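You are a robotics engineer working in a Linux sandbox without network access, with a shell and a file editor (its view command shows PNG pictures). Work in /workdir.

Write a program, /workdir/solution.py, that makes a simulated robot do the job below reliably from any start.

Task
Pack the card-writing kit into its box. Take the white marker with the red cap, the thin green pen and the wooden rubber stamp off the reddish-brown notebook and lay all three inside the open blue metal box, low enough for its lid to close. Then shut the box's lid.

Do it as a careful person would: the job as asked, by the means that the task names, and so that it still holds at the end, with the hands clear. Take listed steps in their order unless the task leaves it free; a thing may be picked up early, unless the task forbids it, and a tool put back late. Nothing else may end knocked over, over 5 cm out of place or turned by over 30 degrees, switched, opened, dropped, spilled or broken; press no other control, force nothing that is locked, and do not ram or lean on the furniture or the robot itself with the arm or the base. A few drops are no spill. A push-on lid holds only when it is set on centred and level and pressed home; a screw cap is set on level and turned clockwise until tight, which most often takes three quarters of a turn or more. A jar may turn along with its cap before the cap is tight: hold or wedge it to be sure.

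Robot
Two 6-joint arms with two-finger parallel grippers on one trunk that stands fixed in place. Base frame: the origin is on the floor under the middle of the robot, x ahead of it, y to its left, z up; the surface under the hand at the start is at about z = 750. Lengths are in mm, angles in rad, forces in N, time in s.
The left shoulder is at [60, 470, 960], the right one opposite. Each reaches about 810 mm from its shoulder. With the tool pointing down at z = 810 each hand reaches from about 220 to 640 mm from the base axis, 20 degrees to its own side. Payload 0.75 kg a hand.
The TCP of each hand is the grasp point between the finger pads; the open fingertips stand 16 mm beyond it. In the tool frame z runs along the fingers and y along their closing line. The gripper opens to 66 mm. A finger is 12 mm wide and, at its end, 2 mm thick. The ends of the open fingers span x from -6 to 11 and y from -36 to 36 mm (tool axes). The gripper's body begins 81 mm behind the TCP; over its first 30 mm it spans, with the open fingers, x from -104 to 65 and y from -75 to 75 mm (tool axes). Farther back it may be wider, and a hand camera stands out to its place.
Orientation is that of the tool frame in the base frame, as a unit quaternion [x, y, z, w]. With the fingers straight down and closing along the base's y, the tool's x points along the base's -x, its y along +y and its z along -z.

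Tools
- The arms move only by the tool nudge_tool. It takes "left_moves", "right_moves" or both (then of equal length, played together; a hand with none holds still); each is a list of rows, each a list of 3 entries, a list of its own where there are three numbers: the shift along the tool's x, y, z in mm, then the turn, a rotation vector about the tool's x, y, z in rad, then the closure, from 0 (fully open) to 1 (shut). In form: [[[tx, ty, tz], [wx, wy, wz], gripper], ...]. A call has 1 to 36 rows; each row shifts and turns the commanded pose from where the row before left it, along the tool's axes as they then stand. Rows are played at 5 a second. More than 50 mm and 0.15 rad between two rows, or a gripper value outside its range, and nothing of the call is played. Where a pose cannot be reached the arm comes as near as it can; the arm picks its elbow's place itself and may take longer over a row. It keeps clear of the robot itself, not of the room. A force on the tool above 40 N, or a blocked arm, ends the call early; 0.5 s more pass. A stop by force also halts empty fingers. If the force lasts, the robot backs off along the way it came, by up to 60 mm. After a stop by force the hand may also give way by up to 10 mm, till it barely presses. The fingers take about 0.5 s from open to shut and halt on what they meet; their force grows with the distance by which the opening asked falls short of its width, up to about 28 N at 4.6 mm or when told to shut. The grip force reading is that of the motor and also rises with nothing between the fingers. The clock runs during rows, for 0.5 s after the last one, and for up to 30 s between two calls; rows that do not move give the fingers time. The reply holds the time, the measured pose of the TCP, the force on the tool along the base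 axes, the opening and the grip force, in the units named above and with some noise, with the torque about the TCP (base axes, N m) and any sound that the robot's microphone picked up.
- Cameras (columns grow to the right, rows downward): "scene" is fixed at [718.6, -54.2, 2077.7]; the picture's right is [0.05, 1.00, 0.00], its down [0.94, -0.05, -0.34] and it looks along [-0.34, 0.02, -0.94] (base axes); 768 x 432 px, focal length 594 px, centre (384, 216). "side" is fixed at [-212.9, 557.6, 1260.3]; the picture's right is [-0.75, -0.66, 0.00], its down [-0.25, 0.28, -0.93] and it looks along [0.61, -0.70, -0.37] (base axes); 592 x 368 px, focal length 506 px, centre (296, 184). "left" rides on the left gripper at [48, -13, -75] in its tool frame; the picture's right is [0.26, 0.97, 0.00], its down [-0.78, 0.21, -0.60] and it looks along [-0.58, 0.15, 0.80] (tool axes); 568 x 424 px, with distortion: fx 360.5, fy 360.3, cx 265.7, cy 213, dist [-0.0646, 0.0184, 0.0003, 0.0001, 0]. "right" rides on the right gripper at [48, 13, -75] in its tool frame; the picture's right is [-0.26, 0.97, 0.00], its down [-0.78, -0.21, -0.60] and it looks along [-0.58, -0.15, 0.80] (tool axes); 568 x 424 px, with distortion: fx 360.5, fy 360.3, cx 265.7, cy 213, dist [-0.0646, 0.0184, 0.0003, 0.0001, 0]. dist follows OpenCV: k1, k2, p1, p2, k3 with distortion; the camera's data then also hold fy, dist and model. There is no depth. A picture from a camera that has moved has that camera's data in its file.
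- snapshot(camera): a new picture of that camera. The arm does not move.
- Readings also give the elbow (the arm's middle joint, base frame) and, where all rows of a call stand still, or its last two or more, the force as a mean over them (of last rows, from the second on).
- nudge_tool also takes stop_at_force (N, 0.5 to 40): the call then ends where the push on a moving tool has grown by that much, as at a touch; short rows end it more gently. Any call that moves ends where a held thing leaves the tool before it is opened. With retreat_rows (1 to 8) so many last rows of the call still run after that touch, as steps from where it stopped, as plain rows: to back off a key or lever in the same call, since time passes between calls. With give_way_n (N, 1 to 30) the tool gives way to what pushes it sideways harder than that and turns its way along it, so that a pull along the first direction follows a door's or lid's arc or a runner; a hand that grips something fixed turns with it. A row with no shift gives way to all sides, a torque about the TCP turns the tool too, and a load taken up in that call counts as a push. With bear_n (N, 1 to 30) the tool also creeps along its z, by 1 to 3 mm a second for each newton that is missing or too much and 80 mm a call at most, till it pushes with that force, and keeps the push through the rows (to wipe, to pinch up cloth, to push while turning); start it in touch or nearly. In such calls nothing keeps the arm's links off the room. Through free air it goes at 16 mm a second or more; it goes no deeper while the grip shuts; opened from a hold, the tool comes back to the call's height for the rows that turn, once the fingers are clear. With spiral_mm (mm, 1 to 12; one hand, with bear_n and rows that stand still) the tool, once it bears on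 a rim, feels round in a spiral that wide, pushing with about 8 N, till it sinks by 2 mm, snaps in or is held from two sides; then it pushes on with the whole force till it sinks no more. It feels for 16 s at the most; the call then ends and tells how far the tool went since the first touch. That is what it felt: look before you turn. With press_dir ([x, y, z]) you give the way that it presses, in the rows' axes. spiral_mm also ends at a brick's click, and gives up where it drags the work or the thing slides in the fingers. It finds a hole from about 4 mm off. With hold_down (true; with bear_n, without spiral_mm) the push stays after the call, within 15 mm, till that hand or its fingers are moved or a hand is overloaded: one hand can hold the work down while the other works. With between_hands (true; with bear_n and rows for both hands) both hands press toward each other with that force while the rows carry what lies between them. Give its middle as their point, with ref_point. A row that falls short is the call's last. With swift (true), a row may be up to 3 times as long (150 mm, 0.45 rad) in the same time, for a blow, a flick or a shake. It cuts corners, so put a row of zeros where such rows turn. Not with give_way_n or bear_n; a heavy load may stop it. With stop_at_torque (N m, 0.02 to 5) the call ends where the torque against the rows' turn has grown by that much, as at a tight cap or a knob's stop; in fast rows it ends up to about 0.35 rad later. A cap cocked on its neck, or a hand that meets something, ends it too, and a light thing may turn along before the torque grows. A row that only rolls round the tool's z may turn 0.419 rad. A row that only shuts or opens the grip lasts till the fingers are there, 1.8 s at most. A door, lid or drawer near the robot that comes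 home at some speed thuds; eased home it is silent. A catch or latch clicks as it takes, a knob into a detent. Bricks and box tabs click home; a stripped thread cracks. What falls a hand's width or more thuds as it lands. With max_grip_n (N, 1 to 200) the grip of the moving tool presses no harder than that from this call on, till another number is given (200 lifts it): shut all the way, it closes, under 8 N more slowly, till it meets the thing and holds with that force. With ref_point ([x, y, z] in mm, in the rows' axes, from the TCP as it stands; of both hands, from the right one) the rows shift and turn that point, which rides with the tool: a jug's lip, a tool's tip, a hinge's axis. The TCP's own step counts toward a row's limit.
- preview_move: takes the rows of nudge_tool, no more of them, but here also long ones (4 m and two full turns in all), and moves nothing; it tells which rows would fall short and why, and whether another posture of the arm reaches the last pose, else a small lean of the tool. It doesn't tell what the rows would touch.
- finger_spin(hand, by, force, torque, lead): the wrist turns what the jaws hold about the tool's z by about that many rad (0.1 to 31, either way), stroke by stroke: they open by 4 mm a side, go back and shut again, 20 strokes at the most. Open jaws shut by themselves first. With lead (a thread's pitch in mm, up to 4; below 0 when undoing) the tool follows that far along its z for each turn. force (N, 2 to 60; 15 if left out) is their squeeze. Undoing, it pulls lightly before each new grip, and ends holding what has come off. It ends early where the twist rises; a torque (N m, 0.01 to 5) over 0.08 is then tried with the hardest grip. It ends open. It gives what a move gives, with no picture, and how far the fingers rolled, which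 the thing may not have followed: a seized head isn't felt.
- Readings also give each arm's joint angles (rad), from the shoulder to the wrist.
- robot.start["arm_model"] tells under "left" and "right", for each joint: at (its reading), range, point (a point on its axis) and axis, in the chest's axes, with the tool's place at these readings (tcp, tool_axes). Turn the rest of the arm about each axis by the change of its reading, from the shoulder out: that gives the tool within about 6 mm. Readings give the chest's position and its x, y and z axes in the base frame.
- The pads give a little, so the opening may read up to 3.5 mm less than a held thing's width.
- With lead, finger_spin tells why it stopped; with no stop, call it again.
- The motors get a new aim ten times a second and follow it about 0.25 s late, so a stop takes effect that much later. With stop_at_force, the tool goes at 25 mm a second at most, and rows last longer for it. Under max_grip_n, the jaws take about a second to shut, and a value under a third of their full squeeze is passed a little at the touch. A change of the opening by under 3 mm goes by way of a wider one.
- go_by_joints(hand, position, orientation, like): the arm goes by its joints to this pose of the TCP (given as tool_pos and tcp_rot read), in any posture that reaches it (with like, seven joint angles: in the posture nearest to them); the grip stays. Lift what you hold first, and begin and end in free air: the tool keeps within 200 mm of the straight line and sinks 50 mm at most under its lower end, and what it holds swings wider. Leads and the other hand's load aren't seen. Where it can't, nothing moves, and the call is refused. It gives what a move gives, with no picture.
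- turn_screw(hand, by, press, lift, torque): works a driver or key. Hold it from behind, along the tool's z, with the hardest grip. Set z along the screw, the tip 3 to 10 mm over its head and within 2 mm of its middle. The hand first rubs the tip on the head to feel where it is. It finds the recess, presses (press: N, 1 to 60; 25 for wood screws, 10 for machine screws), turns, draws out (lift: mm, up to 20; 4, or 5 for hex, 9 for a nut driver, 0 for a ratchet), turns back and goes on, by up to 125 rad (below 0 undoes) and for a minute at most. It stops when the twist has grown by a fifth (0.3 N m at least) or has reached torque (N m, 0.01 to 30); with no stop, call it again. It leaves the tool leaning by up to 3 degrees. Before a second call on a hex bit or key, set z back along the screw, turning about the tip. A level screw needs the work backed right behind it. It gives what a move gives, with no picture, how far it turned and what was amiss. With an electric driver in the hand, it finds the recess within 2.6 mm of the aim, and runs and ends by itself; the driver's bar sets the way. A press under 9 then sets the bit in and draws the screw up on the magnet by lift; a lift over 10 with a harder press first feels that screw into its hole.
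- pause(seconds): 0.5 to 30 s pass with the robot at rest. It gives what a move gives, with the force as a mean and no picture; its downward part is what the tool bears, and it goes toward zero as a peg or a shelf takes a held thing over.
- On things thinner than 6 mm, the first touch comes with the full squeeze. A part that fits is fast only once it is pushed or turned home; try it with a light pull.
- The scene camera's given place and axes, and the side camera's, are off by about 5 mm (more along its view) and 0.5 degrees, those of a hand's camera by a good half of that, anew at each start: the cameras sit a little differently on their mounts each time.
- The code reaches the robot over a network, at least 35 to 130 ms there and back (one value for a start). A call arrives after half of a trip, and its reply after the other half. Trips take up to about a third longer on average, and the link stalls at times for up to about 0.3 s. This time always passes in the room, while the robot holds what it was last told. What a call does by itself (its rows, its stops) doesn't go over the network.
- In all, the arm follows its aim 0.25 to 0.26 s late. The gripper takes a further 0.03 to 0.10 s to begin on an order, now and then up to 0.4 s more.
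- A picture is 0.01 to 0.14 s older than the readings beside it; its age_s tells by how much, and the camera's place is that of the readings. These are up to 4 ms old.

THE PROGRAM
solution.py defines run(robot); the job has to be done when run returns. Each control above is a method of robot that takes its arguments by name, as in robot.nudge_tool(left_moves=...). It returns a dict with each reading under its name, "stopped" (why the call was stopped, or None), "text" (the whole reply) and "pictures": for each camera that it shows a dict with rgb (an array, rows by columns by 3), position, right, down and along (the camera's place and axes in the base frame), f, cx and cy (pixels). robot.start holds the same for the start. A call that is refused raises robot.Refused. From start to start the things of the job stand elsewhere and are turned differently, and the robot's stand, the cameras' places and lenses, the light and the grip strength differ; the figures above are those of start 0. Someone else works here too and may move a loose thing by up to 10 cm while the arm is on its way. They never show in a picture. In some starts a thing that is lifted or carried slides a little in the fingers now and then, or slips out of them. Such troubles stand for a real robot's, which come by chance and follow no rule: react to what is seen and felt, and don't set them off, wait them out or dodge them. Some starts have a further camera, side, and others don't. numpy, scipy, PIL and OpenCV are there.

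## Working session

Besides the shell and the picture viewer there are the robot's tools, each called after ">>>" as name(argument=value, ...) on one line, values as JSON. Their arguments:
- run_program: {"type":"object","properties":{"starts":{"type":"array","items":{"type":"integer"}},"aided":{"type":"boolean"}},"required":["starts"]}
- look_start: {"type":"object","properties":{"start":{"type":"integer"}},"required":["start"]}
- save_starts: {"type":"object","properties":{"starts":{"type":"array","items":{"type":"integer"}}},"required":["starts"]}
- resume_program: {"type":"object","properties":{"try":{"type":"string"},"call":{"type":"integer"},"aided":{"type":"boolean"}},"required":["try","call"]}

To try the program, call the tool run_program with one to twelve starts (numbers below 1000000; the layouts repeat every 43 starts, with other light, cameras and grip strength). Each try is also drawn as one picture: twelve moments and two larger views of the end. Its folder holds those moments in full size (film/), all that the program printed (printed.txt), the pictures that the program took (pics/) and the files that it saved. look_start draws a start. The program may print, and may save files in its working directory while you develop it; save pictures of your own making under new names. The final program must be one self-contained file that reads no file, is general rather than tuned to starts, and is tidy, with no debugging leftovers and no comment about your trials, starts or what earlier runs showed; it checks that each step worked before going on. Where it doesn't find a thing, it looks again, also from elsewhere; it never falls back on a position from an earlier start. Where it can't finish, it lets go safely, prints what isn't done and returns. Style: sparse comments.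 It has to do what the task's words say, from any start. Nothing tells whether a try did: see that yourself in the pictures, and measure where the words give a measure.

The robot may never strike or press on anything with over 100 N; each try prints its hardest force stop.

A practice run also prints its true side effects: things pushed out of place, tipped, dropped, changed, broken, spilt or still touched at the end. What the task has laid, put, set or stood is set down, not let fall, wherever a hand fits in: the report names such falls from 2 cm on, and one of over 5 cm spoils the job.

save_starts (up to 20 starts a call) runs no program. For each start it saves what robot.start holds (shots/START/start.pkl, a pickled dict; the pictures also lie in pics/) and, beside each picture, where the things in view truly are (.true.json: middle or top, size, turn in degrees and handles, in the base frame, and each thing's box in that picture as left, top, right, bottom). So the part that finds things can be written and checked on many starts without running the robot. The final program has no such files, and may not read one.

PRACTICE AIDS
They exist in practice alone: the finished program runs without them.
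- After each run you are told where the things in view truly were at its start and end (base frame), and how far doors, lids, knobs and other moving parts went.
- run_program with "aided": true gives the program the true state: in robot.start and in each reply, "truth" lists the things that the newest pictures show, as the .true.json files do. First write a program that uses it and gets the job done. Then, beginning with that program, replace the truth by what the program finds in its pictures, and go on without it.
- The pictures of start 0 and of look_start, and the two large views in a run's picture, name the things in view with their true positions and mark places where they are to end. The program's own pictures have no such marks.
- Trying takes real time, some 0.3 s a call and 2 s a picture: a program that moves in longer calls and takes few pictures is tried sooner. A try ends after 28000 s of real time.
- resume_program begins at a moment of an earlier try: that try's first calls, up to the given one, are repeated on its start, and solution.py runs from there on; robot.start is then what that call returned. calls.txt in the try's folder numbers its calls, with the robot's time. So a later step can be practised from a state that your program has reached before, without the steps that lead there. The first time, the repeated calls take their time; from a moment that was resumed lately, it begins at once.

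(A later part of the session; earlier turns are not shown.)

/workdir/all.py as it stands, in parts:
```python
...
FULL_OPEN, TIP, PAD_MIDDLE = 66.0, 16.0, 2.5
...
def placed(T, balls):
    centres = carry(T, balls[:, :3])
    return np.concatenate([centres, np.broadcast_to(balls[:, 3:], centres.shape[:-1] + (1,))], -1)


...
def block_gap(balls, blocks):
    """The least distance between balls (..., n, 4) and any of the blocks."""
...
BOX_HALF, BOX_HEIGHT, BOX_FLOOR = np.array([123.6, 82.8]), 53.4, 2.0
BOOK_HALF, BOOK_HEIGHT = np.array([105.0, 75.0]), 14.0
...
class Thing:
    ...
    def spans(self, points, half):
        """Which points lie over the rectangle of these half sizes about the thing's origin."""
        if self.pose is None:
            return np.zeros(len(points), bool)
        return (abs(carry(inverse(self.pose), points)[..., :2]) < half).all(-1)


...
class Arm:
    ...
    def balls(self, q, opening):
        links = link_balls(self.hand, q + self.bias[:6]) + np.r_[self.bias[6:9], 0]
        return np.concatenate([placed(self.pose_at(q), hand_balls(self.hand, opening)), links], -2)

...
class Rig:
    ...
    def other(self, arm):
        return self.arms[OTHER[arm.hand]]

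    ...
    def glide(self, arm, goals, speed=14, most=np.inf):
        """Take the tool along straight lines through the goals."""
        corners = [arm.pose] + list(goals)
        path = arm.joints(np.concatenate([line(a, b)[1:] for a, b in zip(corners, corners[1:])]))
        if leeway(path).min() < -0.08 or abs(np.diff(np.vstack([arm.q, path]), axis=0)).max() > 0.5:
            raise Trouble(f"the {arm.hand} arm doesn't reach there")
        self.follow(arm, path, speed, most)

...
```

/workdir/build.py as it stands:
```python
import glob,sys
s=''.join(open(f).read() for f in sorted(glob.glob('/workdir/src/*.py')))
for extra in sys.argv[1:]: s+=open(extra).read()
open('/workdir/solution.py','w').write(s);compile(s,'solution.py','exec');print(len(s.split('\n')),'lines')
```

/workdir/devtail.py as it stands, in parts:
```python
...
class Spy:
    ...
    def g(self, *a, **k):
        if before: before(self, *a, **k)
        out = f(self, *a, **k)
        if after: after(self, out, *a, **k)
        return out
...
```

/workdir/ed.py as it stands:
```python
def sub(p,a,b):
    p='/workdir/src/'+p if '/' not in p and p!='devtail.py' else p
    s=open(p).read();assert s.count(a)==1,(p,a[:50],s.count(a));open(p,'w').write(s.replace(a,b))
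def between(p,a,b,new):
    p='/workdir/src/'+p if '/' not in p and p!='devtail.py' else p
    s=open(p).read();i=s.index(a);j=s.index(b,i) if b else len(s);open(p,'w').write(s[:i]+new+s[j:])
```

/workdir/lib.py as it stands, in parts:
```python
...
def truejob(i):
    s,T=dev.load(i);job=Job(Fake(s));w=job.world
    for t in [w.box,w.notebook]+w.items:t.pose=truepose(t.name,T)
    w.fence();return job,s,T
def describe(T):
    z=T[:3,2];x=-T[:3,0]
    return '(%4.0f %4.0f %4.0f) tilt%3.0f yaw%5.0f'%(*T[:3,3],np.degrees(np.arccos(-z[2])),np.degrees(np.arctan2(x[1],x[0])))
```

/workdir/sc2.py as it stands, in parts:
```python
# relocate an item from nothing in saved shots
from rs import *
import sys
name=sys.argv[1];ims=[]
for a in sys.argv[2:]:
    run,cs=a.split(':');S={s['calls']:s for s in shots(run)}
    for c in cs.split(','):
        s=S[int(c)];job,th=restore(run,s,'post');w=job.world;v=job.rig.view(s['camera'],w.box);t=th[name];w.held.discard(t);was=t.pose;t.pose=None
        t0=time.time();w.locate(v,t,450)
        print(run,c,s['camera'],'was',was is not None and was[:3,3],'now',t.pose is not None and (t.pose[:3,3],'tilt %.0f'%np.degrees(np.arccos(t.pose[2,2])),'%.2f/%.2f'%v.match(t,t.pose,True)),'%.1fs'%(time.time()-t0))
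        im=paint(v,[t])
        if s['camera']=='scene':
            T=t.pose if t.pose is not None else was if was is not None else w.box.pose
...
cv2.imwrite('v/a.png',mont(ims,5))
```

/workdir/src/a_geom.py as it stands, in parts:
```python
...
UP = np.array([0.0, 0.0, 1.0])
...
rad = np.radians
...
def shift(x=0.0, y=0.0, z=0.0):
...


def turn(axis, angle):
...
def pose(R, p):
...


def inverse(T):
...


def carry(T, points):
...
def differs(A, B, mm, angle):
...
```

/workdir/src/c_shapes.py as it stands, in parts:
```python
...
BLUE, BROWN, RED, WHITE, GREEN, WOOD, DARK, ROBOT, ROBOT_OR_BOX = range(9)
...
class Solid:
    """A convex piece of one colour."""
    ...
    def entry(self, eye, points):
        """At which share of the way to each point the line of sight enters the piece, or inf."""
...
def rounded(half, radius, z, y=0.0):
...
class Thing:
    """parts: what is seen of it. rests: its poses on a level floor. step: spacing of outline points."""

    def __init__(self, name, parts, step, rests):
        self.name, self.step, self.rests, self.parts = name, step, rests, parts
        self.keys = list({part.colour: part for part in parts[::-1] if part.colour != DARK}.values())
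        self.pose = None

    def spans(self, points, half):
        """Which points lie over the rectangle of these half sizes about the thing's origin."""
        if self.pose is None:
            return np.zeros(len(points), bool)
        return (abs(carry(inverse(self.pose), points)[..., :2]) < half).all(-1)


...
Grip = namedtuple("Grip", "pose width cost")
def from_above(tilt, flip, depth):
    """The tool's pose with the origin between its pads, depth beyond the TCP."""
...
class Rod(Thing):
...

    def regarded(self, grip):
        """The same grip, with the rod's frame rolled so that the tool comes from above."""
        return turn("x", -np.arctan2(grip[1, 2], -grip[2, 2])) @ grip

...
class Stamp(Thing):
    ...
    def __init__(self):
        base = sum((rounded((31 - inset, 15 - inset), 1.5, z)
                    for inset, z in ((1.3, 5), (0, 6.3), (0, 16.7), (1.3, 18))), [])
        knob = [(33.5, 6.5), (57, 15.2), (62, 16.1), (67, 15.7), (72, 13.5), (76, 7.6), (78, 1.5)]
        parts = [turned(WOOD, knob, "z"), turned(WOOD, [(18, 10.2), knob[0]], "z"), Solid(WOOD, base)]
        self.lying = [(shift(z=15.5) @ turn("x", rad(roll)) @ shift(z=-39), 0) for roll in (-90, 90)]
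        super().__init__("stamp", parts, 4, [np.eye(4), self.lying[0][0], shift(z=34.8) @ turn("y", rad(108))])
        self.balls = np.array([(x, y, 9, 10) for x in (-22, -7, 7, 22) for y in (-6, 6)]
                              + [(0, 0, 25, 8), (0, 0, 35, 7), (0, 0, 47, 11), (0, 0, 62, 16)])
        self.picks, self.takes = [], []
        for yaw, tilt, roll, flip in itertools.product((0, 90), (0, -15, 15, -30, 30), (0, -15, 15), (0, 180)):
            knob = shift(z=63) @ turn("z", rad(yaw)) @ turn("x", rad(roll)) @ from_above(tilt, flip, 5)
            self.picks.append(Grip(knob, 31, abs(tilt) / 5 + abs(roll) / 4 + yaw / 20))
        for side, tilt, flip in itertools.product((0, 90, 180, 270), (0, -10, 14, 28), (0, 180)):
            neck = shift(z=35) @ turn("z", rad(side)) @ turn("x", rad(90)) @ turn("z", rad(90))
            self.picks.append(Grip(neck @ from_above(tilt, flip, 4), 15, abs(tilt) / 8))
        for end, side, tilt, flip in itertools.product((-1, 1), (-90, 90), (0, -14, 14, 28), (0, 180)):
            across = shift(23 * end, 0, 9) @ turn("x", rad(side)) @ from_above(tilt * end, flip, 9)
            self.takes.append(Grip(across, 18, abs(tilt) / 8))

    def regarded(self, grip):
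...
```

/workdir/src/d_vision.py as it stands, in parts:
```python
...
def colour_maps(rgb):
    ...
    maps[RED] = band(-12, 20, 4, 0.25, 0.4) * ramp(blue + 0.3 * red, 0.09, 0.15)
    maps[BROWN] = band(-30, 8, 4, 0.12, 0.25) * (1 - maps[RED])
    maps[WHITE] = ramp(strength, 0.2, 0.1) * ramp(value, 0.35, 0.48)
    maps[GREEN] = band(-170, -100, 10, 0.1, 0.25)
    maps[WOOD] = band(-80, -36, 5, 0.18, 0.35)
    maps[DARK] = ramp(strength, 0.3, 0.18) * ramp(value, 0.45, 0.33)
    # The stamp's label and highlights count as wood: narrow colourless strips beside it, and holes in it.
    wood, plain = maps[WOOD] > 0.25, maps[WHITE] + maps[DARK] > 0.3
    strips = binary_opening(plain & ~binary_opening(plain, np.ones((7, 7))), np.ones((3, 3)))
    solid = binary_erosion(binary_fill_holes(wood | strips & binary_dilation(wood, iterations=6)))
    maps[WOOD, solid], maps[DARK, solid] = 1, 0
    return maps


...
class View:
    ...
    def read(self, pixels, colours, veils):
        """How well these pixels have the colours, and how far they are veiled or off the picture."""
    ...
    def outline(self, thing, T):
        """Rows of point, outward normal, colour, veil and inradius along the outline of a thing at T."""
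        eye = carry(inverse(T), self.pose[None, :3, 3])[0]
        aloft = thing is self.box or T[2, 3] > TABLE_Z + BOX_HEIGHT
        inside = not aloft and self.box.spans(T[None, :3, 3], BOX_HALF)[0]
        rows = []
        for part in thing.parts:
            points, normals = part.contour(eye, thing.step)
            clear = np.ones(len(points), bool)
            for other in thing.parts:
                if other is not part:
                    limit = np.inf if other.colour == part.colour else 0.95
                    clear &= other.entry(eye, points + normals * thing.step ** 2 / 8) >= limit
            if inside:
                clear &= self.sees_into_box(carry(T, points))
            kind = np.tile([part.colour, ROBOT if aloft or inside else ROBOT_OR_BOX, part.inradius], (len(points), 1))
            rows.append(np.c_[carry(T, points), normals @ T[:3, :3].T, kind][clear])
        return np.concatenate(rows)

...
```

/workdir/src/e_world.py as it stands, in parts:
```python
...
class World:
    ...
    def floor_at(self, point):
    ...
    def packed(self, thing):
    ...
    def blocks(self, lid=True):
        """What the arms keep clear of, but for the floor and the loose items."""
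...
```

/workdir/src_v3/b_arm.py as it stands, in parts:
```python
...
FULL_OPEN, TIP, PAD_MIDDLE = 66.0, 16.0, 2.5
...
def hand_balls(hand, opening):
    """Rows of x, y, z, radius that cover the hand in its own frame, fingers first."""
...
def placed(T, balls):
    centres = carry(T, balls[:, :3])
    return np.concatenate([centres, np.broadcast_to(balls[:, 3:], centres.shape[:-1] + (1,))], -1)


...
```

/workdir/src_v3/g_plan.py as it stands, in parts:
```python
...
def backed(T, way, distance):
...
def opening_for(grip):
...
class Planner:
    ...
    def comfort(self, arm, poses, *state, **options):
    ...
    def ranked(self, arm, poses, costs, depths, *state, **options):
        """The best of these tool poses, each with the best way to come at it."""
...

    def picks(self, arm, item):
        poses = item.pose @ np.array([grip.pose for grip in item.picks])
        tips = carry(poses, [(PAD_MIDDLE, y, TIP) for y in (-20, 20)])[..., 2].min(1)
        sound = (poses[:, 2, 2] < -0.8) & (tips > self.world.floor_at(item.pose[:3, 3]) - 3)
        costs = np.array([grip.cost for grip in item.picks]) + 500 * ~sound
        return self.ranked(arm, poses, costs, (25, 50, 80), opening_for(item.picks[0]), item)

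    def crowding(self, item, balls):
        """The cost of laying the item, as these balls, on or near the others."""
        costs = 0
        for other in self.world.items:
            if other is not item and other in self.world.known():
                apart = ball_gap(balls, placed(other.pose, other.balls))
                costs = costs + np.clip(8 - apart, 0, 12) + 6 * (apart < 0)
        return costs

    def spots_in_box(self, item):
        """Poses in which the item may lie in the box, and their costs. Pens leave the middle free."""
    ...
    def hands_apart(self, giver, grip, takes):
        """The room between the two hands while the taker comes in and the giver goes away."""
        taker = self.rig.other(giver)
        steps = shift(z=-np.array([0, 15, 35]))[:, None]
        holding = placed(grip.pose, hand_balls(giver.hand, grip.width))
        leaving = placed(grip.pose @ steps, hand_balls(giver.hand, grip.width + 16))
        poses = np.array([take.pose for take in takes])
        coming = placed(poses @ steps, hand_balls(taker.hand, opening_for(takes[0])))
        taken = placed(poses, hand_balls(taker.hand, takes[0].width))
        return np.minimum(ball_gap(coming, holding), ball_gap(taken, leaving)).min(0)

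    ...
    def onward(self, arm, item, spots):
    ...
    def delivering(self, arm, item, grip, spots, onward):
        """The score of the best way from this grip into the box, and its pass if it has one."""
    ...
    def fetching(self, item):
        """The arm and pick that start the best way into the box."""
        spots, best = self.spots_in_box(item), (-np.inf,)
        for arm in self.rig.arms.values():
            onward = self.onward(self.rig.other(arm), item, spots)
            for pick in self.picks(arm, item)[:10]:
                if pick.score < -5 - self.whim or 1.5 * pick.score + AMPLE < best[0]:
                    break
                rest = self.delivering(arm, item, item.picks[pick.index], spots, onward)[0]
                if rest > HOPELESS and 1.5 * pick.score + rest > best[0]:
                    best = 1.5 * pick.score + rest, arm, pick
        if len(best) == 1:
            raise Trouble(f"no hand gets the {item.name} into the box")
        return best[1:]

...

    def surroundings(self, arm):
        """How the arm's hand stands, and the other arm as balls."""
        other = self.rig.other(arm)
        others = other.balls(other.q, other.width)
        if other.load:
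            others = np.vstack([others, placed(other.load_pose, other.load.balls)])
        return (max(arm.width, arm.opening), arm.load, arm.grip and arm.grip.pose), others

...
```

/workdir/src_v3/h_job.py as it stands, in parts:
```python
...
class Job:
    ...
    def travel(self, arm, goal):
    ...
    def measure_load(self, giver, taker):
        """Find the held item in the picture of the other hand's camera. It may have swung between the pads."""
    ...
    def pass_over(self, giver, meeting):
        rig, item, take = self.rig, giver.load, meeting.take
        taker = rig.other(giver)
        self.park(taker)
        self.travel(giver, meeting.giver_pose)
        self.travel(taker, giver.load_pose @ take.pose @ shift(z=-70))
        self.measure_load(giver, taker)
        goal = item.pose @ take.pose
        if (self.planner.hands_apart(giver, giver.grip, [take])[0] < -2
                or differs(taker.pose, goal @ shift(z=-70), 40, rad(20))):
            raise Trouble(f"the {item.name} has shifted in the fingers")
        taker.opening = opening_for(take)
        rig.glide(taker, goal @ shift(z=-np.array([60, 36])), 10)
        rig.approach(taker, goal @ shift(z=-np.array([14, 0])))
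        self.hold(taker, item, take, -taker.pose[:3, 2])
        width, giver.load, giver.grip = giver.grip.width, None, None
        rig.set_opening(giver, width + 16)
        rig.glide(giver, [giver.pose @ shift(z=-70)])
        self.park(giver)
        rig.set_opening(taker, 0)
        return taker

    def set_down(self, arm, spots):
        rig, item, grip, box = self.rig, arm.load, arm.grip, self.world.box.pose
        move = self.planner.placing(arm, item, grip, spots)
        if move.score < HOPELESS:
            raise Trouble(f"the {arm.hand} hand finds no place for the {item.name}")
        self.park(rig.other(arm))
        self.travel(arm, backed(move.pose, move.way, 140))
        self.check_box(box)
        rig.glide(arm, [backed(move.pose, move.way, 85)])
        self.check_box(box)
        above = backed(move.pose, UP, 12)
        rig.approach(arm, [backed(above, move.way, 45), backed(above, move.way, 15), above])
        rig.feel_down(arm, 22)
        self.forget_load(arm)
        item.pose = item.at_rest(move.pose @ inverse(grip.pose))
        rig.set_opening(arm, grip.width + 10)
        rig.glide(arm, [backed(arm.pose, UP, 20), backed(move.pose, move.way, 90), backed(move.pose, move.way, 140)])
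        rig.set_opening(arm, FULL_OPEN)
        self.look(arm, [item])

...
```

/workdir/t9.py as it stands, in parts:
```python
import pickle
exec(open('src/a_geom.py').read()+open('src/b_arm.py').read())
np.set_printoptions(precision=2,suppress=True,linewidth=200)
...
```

View /workdir/v/a.png

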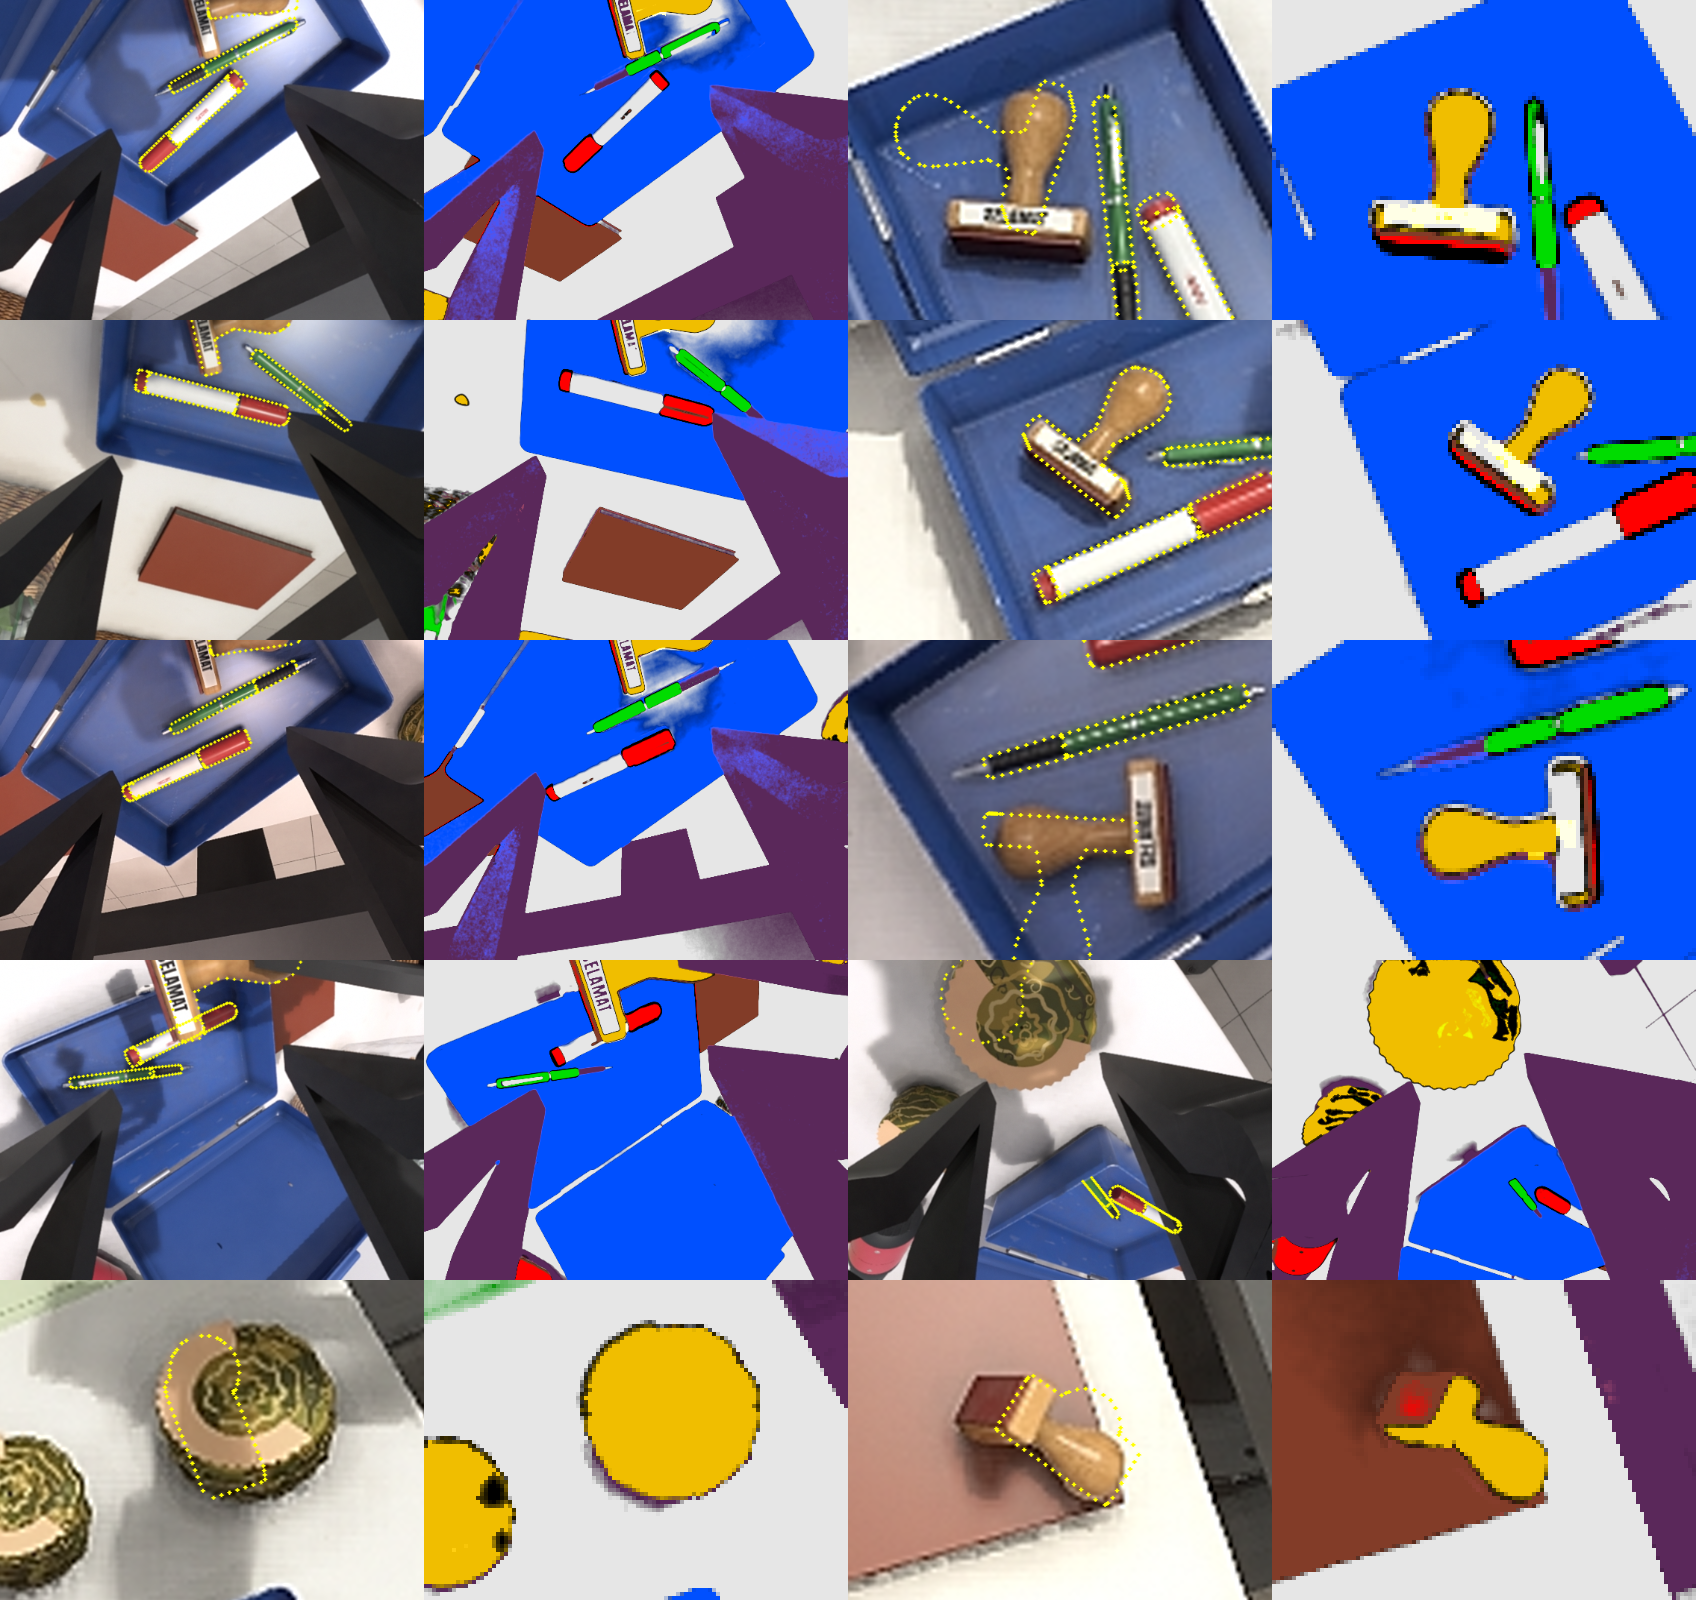

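```bash
cd /workdir && cat > e1.py <<'E'
from ed import *
sub('d_vision.py','np.ones((7, 7))','np.ones((9, 9))')
sub('d_vision.py','''            if inside:
                clear &=''','''            for cover in thing.covers:
                clear &= cover.entry(eye, points - 3 * normals) > 1
            if inside:
                clear &=''')
sub('c_shapes.py','''    """parts: what is seen of it. rests: its poses on a level floor. step: spacing of outline points."""

    def __init__(self, name, parts, step, rests):
        self.name, self.step, self.rests, self.parts = name, step, rests, parts
''','''    """parts: what is seen of it. covers: what only hides those. rests: its poses on a level floor.
    step: the spacing of its outline's points."""

    def __init__(self, name, parts, step, rests, covers=()):
        self.name, self.step, self.rests, self.parts, self.covers = name, step, rests, parts, covers
''')
sub('c_shapes.py','''        super().__init__("stamp", parts, 4, [np.eye(4), self.lying[0][0], shift(z=34.8) @ turn("y", rad(108))])
''','''        rests = [np.eye(4), self.lying[0][0], shift(z=34.8) @ turn("y", rad(108))]
        rubber = Solid(DARK, rounded((30, 14), 1, 0) + rounded((30, 14), 1, 4.8))
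        super().__init__("stamp", parts, 4, rests, [rubber])
''')
E
python3 e1.py; python3 sc2.py stamp 011_start3:147,171 011_start9:170,177 013_start3:167,169,171,116,120 013_start9:169,171,173 013_start25:158,160,162 013_start12:216,218 013_start21:138,140 013_start22:166 2>&1 | tail -22
```

```text
011_start3 147 scene was False now False 1.2s
011_start3 171 scene was [ 343.3 -273.1  750. ] now False 1.7s
011_start9 170 scene was [280.  133.5 764. ] now (array([315.2, 108.1, 798.8]), 'tilt 108', '0.95/1.00') 0.7s
011_start9 177 scene was [282.  131.9 764. ] now (array([316. , 107.6, 798.8]), 'tilt 108', '0.95/1.00') 1.3s
013_start3 167 right was [ 441.3 -110.6  767.5] now (array([477.6, -80.9, 786.8]), 'tilt 108', '0.71/0.50') 0.9s
013_start3 169 scene was [ 441.  -110.   767.5] now (array([478.1, -80.4, 767.5]), 'tilt 90', '0.91/1.00') 2.6s
013_start3 171 scene was [ 441.  -110.1  767.5] now (array([478.7, -78.4, 767.5]), 'tilt 90', '0.87/0.99') 2.3s
Traceback (most recent call last):
  File "/workdir/sc2.py", line 8, in <module>
    s=S[int(c)];job,th=restore(run,s,'post');w=job.world;v=job.rig.view(s['camera'],w.box);t=th[name];w.held.discard(t);was=t.pose;t.pose=None
      ~^^^^^^^^
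KeyError: 116
```

```bash
cd /workdir && cat > e1.py <<'E'
from ed import *
sub('g_plan.py','''    def surroundings(self, arm):''','''    def vantage(self, arm, T, balls, most):
        """The tool pose T, slid to its camera's side to bring the balls into the picture if there is room."""
        beyond = placed(inverse(T), balls)[:, [0, 3]].sum(1).max() - 20
        poses = T @ shift(x=np.linspace(np.clip(beyond, 0, most), 0, 4))
        room = self.comfort(arm, poses, FULL_OPEN, others=self.surroundings(arm)[1])
        return poses[(np.minimum(room, 16) - np.arange(4)).argmax()]

    def surroundings(self, arm):''')
sub('h_job.py','''        self.travel(taker, giver.load_pose @ take.pose @ shift(z=-70))
        self.measure_load(giver, taker)
        goal = item.pose @ take.pose
        if (self.planner.hands_apart(giver, giver.grip, [take])[0] < -2
                or differs(taker.pose, goal @ shift(z=-70), 40, rad(20))):
''','''        planned, balls = giver.load_pose @ take.pose, placed(giver.load_pose, item.balls)
        self.travel(taker, self.planner.vantage(taker, planned @ shift(z=-70), balls, 35))
        self.measure_load(giver, taker)
        goal = item.pose @ take.pose
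        if self.planner.hands_apart(giver, giver.grip, [take])[0] < -2 or differs(planned, goal, 35, rad(20)):
''')
sub('h_job.py','''        rig.glide(arm, [backed(arm.pose, UP, 20), backed(move.pose, move.way, 90), backed(move.pose, move.way, 140)])
''','''        clear = backed(move.pose, move.way, np.array([90, 140]))
        lookout = self.planner.vantage(arm, clear[-1], placed(item.pose, item.balls), 60)
        rig.glide(arm, [backed(arm.pose, UP, 20), *clear, lookout])
''')
E
python3 e1.py; cat u7.py; cat > u8.py <<'E'
# dropped things: is there a plan?
from lib import *
import sys
rng=np.random.default_rng(int(sys.argv[1]));n=int(sys.argv[2])
for k in range(n):
    i=int(rng.integers(43));job,s,T=truejob(i);w=job.world;m,p,st=w.items
    for t,y in ((m,-45),(p,40)): t.pose=w.box.pose@shift(0,y,BOX_FLOOR)@t.rests[0]
    r=int(rng.integers(3));where=rng.choice(['nb','box','table'])
    while True:
        xy=(w.notebook.pose[:2,3]+rng.uniform(-50,50,2)) if where=='nb' else carry(w.box.pose,[[*rng.uniform(-1,1,2)*(70,20),0]])[0,:2] if where=='box' else rng.uniform((240,-150),(480,250))
        P=shift(*xy,w.floor_at(np.r_[xy,0]))@turn('z',rng.uniform(0,7))@st.rests[r]
        b=placed(P,st.balls)
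        if block_gap(b,w.blocks())>0 and (where!='table' or (w.floor_at(np.r_[xy,0])==750 and not w.notebook.spans(b[:,:3],BOOK_HALF).any())):break
    st.pose=P;t0=time.time()
    if w.packed(st): continue
    try:
        arm,pick=job.planner.fetching(st);g=st.picks[pick.index];sp=job.planner.spots_in_box(st)
        sc,meet=job.planner.delivering(arm,st,g,sp,job.planner.onward(job.rig.other(arm),st,sp))
        print(i,where,'rest',r,xy.round(),arm.hand,'pick %.0f w%d'%(pick.score,g.width),describe(pick.pose),'deliver %.0f'%sc,'pass' if meet else '','%.0fs'%(time.time()-t0),flush=True)
    except Trouble as e: print(i,where,'rest',r,xy.round(),'FAIL',e,flush=True)
E
(timeout 500 python3 u8.py 1 24 > v/o1.txt 2>&1 &) ; timeout 500 python3 u8.py 2 24 > v/o2.txt 2>&1; sleep 20; cat v/o1.txt v/o2.txt | sort -k4,4 -k2,2
```

```text
from lib import *
import sys
for i in range(int(sys.argv[1]),int(sys.argv[2])):
    job,s,T=truejob(i);w=job.world;P=job.planner;t0=time.time();st=w.items[2]
    for it,y in zip(w.items[:2],(-45,45)): it.pose=w.box.pose@shift(0,y,2)@it.lying[0][0]
    try:
        arm,pick=P.fetching(st);g=st.picks[pick.index];sp=P.spots_in_box(st);o=job.rig.other(arm);on=P.onward(o,st,sp)
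        sc,m=P.delivering(arm,st,g,sp,on)
        out='%s pick %3.0f pass %3.0f place %3.0f apart %2.0f giver %s taker %s down %.2f'%(arm.hand[0],pick.score,m.score,on(m.take),P.hands_apart(arm,g,[m.take])[0],describe(m.giver_pose),describe(m.giver_pose@inverse(g.pose)@m.take.pose)[17:],-(m.giver_pose@inverse(g.pose)@m.take.pose@o.mount)[2,2])
    except Trouble as e: out=str(e)
    st.pose=w.box.pose@st.lying[0][0]
    try: arm,poses=P.lowering();out+=' | lid %s %3.0f t%2.0f'%(arm.hand[0],P.comfort(arm,poses,0,lid=False).min(),np.degrees(np.arccos(-poses[0,2,2])))
    except Trouble as e: out+=str(e)
    print('%2d'%i,out,'%.0fs'%(time.time()-t0),flush=True)
15 box rest 0 [420. -61.] left pick 2 w31 ( 419  -62  820) tilt 33 yaw  -36 deliver 16 pass 7s
15 box rest 0 [485. -69.] right pick 26 w31 ( 486  -72  820) tilt  0 yaw  -76 deliver -20 pass 5s
2 box rest 0 [ 366. -125.] right pick 22 w31 ( 364 -123  820) tilt 15 yaw  111 deliver 17 pass 7s
20 box rest 0 [387. -55.] right pick 26 w31 ( 389  -54  820) tilt  0 yaw   29 deliver 16 pass 8s
4 box rest 0 [ 439. -140.] right pick 26 w31 ( 440 -142  820) tilt  0 yaw  -76 deliver -6 pass 4s
8 box rest 0 [ 342. -164.] right pick 23 w31 ( 342 -163  820) tilt 15 yaw  127 deliver -2 pass 5s
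11 nb rest 0 [315. 183.] left pick 26 w31 ( 314  181  832) tilt  0 yaw -120 deliver 20 pass 6s
26 nb rest 0 [389.  92.] left pick 26 w31 ( 391   93  832) tilt  0 yaw   33 deliver 20 pass 6s
36 nb rest 0 [367. 180.] left pick 26 w31 ( 369  180  832) tilt  0 yaw  -12 deliver 20 pass 6s
36 nb rest 0 [381.  99.] left pick 26 w31 ( 380   97  832) tilt  0 yaw -119 deliver 20 pass 6s
41 nb rest 0 [362. 129.] left pick 16 w31 ( 362  133  830) tilt 30 yaw   89 deliver 16 pass 5s
19 table rest 0 [253.  39.] FAIL no hand gets the stamp into the box
19 table rest 0 [253. 241.] left pick 26 w31 ( 252  238  818) tilt  0 yaw -113 deliver 20 pass 6s
25 table rest 0 [ 287. -124.] right pick 26 w31 ( 289 -125  818) tilt  0 yaw  -27 deliver 15 pass 9s
3 table rest 0 [313.  31.] left pick 26 w31 ( 314   33  818) tilt  0 yaw   54 deliver 20 pass 7s
41 table rest 0 [458. 235.] left pick 20 w31 ( 454  233  816) tilt 30 yaw -156 deliver 16 pass 5s
15 nb rest 1 [329. 100.] FAIL no hand gets the stamp into the box
17 nb rest 1 [383.  96.] FAIL no hand gets the stamp into the box
18 nb rest 1 [412. 118.] left pick 25 w15 ( 406  121  783) tilt 10 yaw  156 deliver 11  2s
22 nb rest 1 [433.  51.] left pick 21 w15 ( 434   47  784) tilt 28 yaw  -67 deliver 3  2s
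23 nb rest 1 [303. 133.] left pick 1 w15 ( 299  133  784) tilt 28 yaw -175 deliver -4  1s
10 table rest 1 [337. 240.] left pick 26 w15 ( 336  240  770) tilt  0 yaw  -27 deliver 16  1s
20 table rest 1 [275. 229.] left pick 25 w15 ( 276  231  770) tilt 10 yaw -145 deliver 17  1s
22 table rest 1 [443. 226.] left pick 8 w15 ( 444  220  770) tilt 14 yaw  -81 deliver -21  2s
27 table rest 1 [ 428. -145.] right pick -2 w15 ( 434 -142  770) tilt  0 yaw   29 deliver 16  0s
27 table rest 1 [ 457. -143.] right pick 5 w15 ( 463 -140  770) tilt  0 yaw   32 deliver 16  0s
31 table rest 1 [377. 234.] FAIL no hand gets the stamp into the box
11 box rest 2 [343. -61.] right pick 19 w15 ( 375  -55  781) tilt 18 yaw -169 deliver -6 pass 2s
18 box rest 2 [ 325. -120.] right pick 12 w15 ( 351 -140  781) tilt 32 yaw  143 deliver -4 pass 2s
19 box rest 2 [ 374. -113.] right pick 7 w15 ( 393  -82  779) tilt 18 yaw   59 deliver -14 pass 1s
21 box rest 2 [522. -33.] left pick 5 w15 ( 492  -20  781) tilt 32 yaw  -24 deliver -3 pass 1s
29 box rest 2 [ 331. -130.] right pick 5 w15 ( 322 -100  780) tilt  8 yaw  -73 deliver -11 pass 2s
40 box rest 2 [412. -91.] right pick 6 w15 ( 388 -111  780) tilt  8 yaw   40 deliver -3 pass 1s
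0 nb rest 2 [397.  75.] FAIL no hand gets the stamp into the box
12 nb rest 2 [360. 119.] FAIL no hand gets the stamp into the box
18 nb rest 2 [406. 117.] left pick 26 w15 ( 435  131  793) tilt 18 yaw -154 deliver 3 pass 2s
23 nb rest 2 [361.  93.] left pick 26 w15 ( 371  129  791) tilt 18 yaw   75 deliver 0 pass 1s
31 nb rest 2 [308. 136.] left pick 26 w15 ( 282  117  793) tilt 18 yaw   37 deliver -1 pass 3s
41 nb rest 2 [316. 108.] FAIL no hand gets the stamp into the box
1 table rest 2 [472. 228.] FAIL no hand gets the stamp into the box
12 table rest 2 [439.  49.] FAIL no hand gets the stamp into the box
18 table rest 2 [284. 170.] left pick 25 w15 ( 271  141  778) tilt  8 yaw   67 deliver 1 pass 2s
34 table rest 2 [466.  97.] FAIL no hand gets the stamp into the box
38 table rest 2 [243. 207.] left pick 3 w15 ( 277  222  777) tilt 18 yaw   24 deliver -1 pass 2s
4 table rest 2 [250.  61.] left pick 12 w15 ( 213   59  778) tilt  8 yaw -176 deliver -2 pass 2s
```

```bash
cd /workdir && cat > e1.py <<'E'
from ed import *
between('c_shapes.py','''        for side, tilt, flip in itertools.product((0, 90, 180, 270)''','''    def regarded(self, grip):
        return grip
''','''        for side, tilt, flip in itertools.product((0, 90, 180, 270), (0, -14, 14, 28, 42), (0, 180)):
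            across = turn("z", rad(side)) @ turn("x", rad(90)) @ turn("z", rad(90))
            self.picks.append(Grip(shift(z=35) @ across @ from_above(tilt, flip, 4), 15, abs(tilt) / 8))
            self.takes.append(Grip(shift(z=62) @ across @ from_above(tilt, flip, 6), 31, 4 + abs(tilt) / 8))
        for end, side, tilt, flip in itertools.product((-1, 1), (-90, 90), (0, -14, 14, 28), (0, 180)):
            across = shift(23 * end, 0, 9) @ turn("x", rad(side)) @ from_above(tilt * end, flip, 9)
            self.takes.append(Grip(across, 18, abs(tilt) / 8))
        self.picks += self.takes

''')
sub('b_arm.py','''    centres = carry(T, balls[:, :3])
    return np.concatenate([centres, np.broadcast_to(balls[:, 3:], centres.shape[:-1] + (1,))], -1)''','''    centres = carry(T, balls[..., :3])
    return np.concatenate([centres, np.broadcast_to(balls[..., 3:], centres.shape[:-1] + (1,))], -1)''')
sub('g_plan.py','''        coming = placed(poses @ steps, hand_balls(taker.hand, opening_for(takes[0])))
        taken = placed(poses, hand_balls(taker.hand, takes[0].width))''','''        coming = placed(poses @ steps, np.array([hand_balls(taker.hand, opening_for(take)) for take in takes]))
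        taken = placed(poses, np.array([hand_balls(taker.hand, take.width) for take in takes]))''')
between('g_plan.py','''    def picks(self, arm, item):''','''    def crowding''','''    def picks(self, arm, item):
        poses = item.pose @ np.array([grip.pose for grip in item.picks])
        tips = carry(poses, [(PAD_MIDDLE, y, TIP) for y in (-20, 20)])[..., 2].min(1)
        sound = (poses[:, 2, 2] < -0.7) & (tips > self.world.floor_at(item.pose[:3, 3]) - 3)
        costs, openings = np.array([(grip.cost, opening_for(grip)) for grip in item.picks]).T
        moves = []
        for opening in np.unique(openings):
            moves += self.ranked(arm, poses, costs + 500 * ~(sound & (openings == opening)), (25, 50, 80), opening, item)
        return sorted(moves, key=lambda move: -move.score)

''')
sub('g_plan.py','''            for pick in self.picks(arm, item)[:10]:''','''            for pick in self.picks(arm, item)[:14]:''')
E
python3 e1.py; (timeout 550 python3 u8.py 1 24 > v/o1.txt 2>&1 &) ; timeout 550 python3 u8.py 2 24 > v/o2.txt 2>&1; sleep 20; cat v/o1.txt v/o2.txt | sort -k4,4 -k2,2
```

```text
15 box rest 0 [420. -61.] left pick 2 w31 ( 419  -62  820) tilt 33 yaw  -36 deliver 16 pass 9s
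15 box rest 0 [485. -69.] right pick 26 w31 ( 486  -72  820) tilt  0 yaw  -76 deliver -20 pass 6s
2 box rest 0 [ 366. -125.] right pick 22 w31 ( 364 -123  820) tilt 15 yaw  111 deliver 17 pass 8s
20 box rest 0 [387. -55.] right pick 26 w31 ( 389  -54  820) tilt  0 yaw   29 deliver 16 pass 10s
4 box rest 0 [ 439. -140.] right pick 26 w31 ( 440 -142  820) tilt  0 yaw  -76 deliver -6 pass 6s
8 box rest 0 [ 342. -164.] right pick 23 w31 ( 342 -163  820) tilt 15 yaw  127 deliver -2 pass 7s
11 nb rest 0 [315. 183.] left pick 26 w31 ( 314  181  832) tilt  0 yaw -120 deliver 20 pass 6s
26 nb rest 0 [389.  92.] left pick 26 w31 ( 391   93  832) tilt  0 yaw   33 deliver 20 pass 7s
36 nb rest 0 [367. 180.] left pick 26 w31 ( 369  180  832) tilt  0 yaw  -12 deliver 20 pass 6s
36 nb rest 0 [381.  99.] left pick 26 w31 ( 380   97  832) tilt  0 yaw -119 deliver 20 pass 6s
41 nb rest 0 [362. 129.] left pick 16 w31 ( 362  133  830) tilt 30 yaw   89 deliver 16 pass 4s
19 table rest 0 [253.  39.] FAIL no hand gets the stamp into the box
19 table rest 0 [253. 241.] left pick 26 w31 ( 252  238  818) tilt  0 yaw -113 deliver 20 pass 6s
25 table rest 0 [ 287. -124.] right pick 26 w31 ( 289 -125  818) tilt  0 yaw  -27 deliver 15 pass 10s
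3 table rest 0 [313.  31.] left pick 26 w31 ( 314   33  818) tilt  0 yaw   54 deliver 20 pass 8s
41 table rest 0 [458. 235.] left pick 20 w31 ( 454  233  816) tilt 30 yaw -156 deliver 16 pass 5s
15 nb rest 1 [329. 100.] FAIL no hand gets the stamp into the box
18 nb rest 1 [412. 118.] left pick 24 w15 ( 410  119  784) tilt 14 yaw  -24 deliver 14  4s
22 nb rest 1 [433.  51.] left pick 14 w31 ( 424   73  786) tilt 28 yaw  -67 deliver 14 pass 5s
23 nb rest 1 [303. 133.] left pick 21 w18 ( 271  158  788) tilt 14 yaw   95 deliver -18  4s
10 table rest 1 [337. 240.] left pick 26 w15 ( 336  240  770) tilt  0 yaw  -27 deliver 16  3s
20 table rest 1 [275. 229.] left pick 26 w15 ( 280  233  770) tilt  0 yaw   35 deliver 14  5s
22 table rest 1 [443. 226.] left pick 24 w18 ( 425  192  775) tilt 14 yaw    9 deliver -3 pass 4s
27 table rest 1 [ 428. -145.] right pick 26 w18 ( 467 -153  774) tilt  0 yaw  -61 deliver 12  3s
27 table rest 1 [ 457. -143.] right pick 26 w18 ( 496 -149  774) tilt  0 yaw  -58 deliver 12  3s
31 table rest 1 [377. 234.] left pick 22 w18 ( 354  204  775) tilt 14 yaw  -75 deliver 6 pass 3s
11 box rest 2 [343. -61.] right pick 20 w15 ( 375  -55  781) tilt 18 yaw -169 deliver -6 pass 2s
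18 box rest 2 [ 325. -120.] right pick 18 w15 ( 350 -138  780) tilt  4 yaw  143 deliver 2 pass 3s
19 box rest 2 [ 374. -113.] right pick 6 w15 ( 393  -82  779) tilt 18 yaw   59 deliver -14 pass 2s
21 box rest 2 [522. -33.] left pick 3 w15 ( 492  -20  781) tilt 32 yaw  -24 deliver -3 pass 2s
29 box rest 2 [ 331. -130.] right pick 7 w15 ( 322 -101  780) tilt  4 yaw  -73 deliver -9 pass 3s
40 box rest 2 [412. -91.] right pick 4 w15 ( 388 -111  780) tilt  4 yaw   40 deliver 1 pass 2s
0 nb rest 2 [397.  75.] FAIL no hand gets the stamp into the box
12 nb rest 2 [360. 119.] FAIL no hand gets the stamp into the box
18 nb rest 2 [406. 117.] left pick 20 w31 ( 458  142  786) tilt  4 yaw -154 deliver 12 pass 3s
23 nb rest 2 [361.  93.] left pick 20 w31 ( 377  151  786) tilt 32 yaw -105 deliver 13 pass 4s
31 nb rest 2 [308. 136.] left pick 26 w15 ( 282  117  793) tilt 18 yaw   37 deliver -1 pass 4s
41 nb rest 2 [316. 108.] left pick -2 w31 ( 285  156  786) tilt  4 yaw  -57 deliver -9 pass 2s
1 table rest 2 [472. 228.] FAIL no hand gets the stamp into the box
12 table rest 2 [439.  49.] FAIL no hand gets the stamp into the box
18 table rest 2 [284. 170.] left pick 24 w15 ( 269  137  778) tilt  4 yaw -113 deliver 2 pass 4s
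34 table rest 2 [466.  97.] FAIL no hand gets the stamp into the box
38 table rest 2 [243. 207.] left pick 3 w15 ( 277  222  777) tilt 18 yaw   24 deliver -1 pass 3s
4 table rest 2 [250.  61.] left pick 17 w15 ( 214   59  778) tilt  4 yaw -176 deliver -0 pass 3s
```

```bash
cd /workdir && python3 - <<'E'
s=open('u8.py').read()
s=s.replace("    if w.packed(st): continue\n","    if w.packed(st): continue\n    if len(sys.argv)>3 and i not in eval(sys.argv[3]): continue\n")
s=s.replace("'FAIL',e,flush=True)","'FAIL','gap %.0f'%block_gap(b,w.blocks()),'knob dir',P[:3,2],[(a.hand,'%.0f'%job.planner.picks(a,st)[0].score,describe(job.planner.picks(a,st)[0].pose)) for a in job.arms],flush=True)")
open('u8.py','w').write(s)
E
for k in 1 2; do timeout 250 python3 u8.py $k 24 '(19,15,0,12,1,34)' | grep FAIL; done
```

```text
12 nb rest 2 [360. 119.] FAIL gap 6 knob dir [ 0.7 -0.7 -0.3] [('left', '-34', '( 385   93  792) tilt  4 yaw  -46'), ('right', '-200', '( 386   92  791) tilt 18 yaw  -46')]
15 nb rest 1 [329. 100.] FAIL gap 20 knob dir [0.9 0.5 0. ] [('left', '-15', '( 329  100  781) tilt 42 yaw   27'), ('right', '-29', '( 315   62  788) tilt 14 yaw  -63')]
12 table rest 2 [439.  49.] FAIL gap 11 knob dir [ 0.1 -0.9 -0.3] [('left', '-200', '( 444   13  777) tilt 18 yaw  -82'), ('right', '-44', '( 444   13  777) tilt 18 yaw  -82')]
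1 table rest 2 [472. 228.] FAIL gap 27 knob dir [-0.1  0.9 -0.3] [('left', '-28', '( 467  265  776) tilt 32 yaw   98'), ('right', '-200', '( 467  264  777) tilt 18 yaw   98')]
0 nb rest 2 [397.  75.] FAIL gap 5 knob dir [-0.  -1.  -0.3] [('left', '-35', '( 396   13  785) tilt  4 yaw  -91'), ('right', '-25', '( 396   11  785) tilt 18 yaw  -91')]
34 table rest 2 [466.  97.] FAIL gap 7 knob dir [ 0.4  0.9 -0.3] [('left', '-48', '( 479  125  778) tilt  4 yaw -116'), ('right', '-200', '( 482  130  777) tilt 18 yaw   64')]
19 table rest 0 [253.  39.] FAIL gap 5 knob dir [0. 0. 1.] [('left', '-15', '( 249   40  816) tilt 30 yaw  161'), ('right', '-20', '( 258   37  816) tilt 30 yaw  -19')]
```

```bash
cd /workdir && python3 build.py devtail.py && timeout 300 python3 mock.py 9 2>&1 | tail -5
```

```text
1587 lines
Trying again: the right hand has met something.
Trying again: the lid stands 13 mm proud.
The kit is packed and the lid is shut.
9 105 calls 1073 rows 42 s
```

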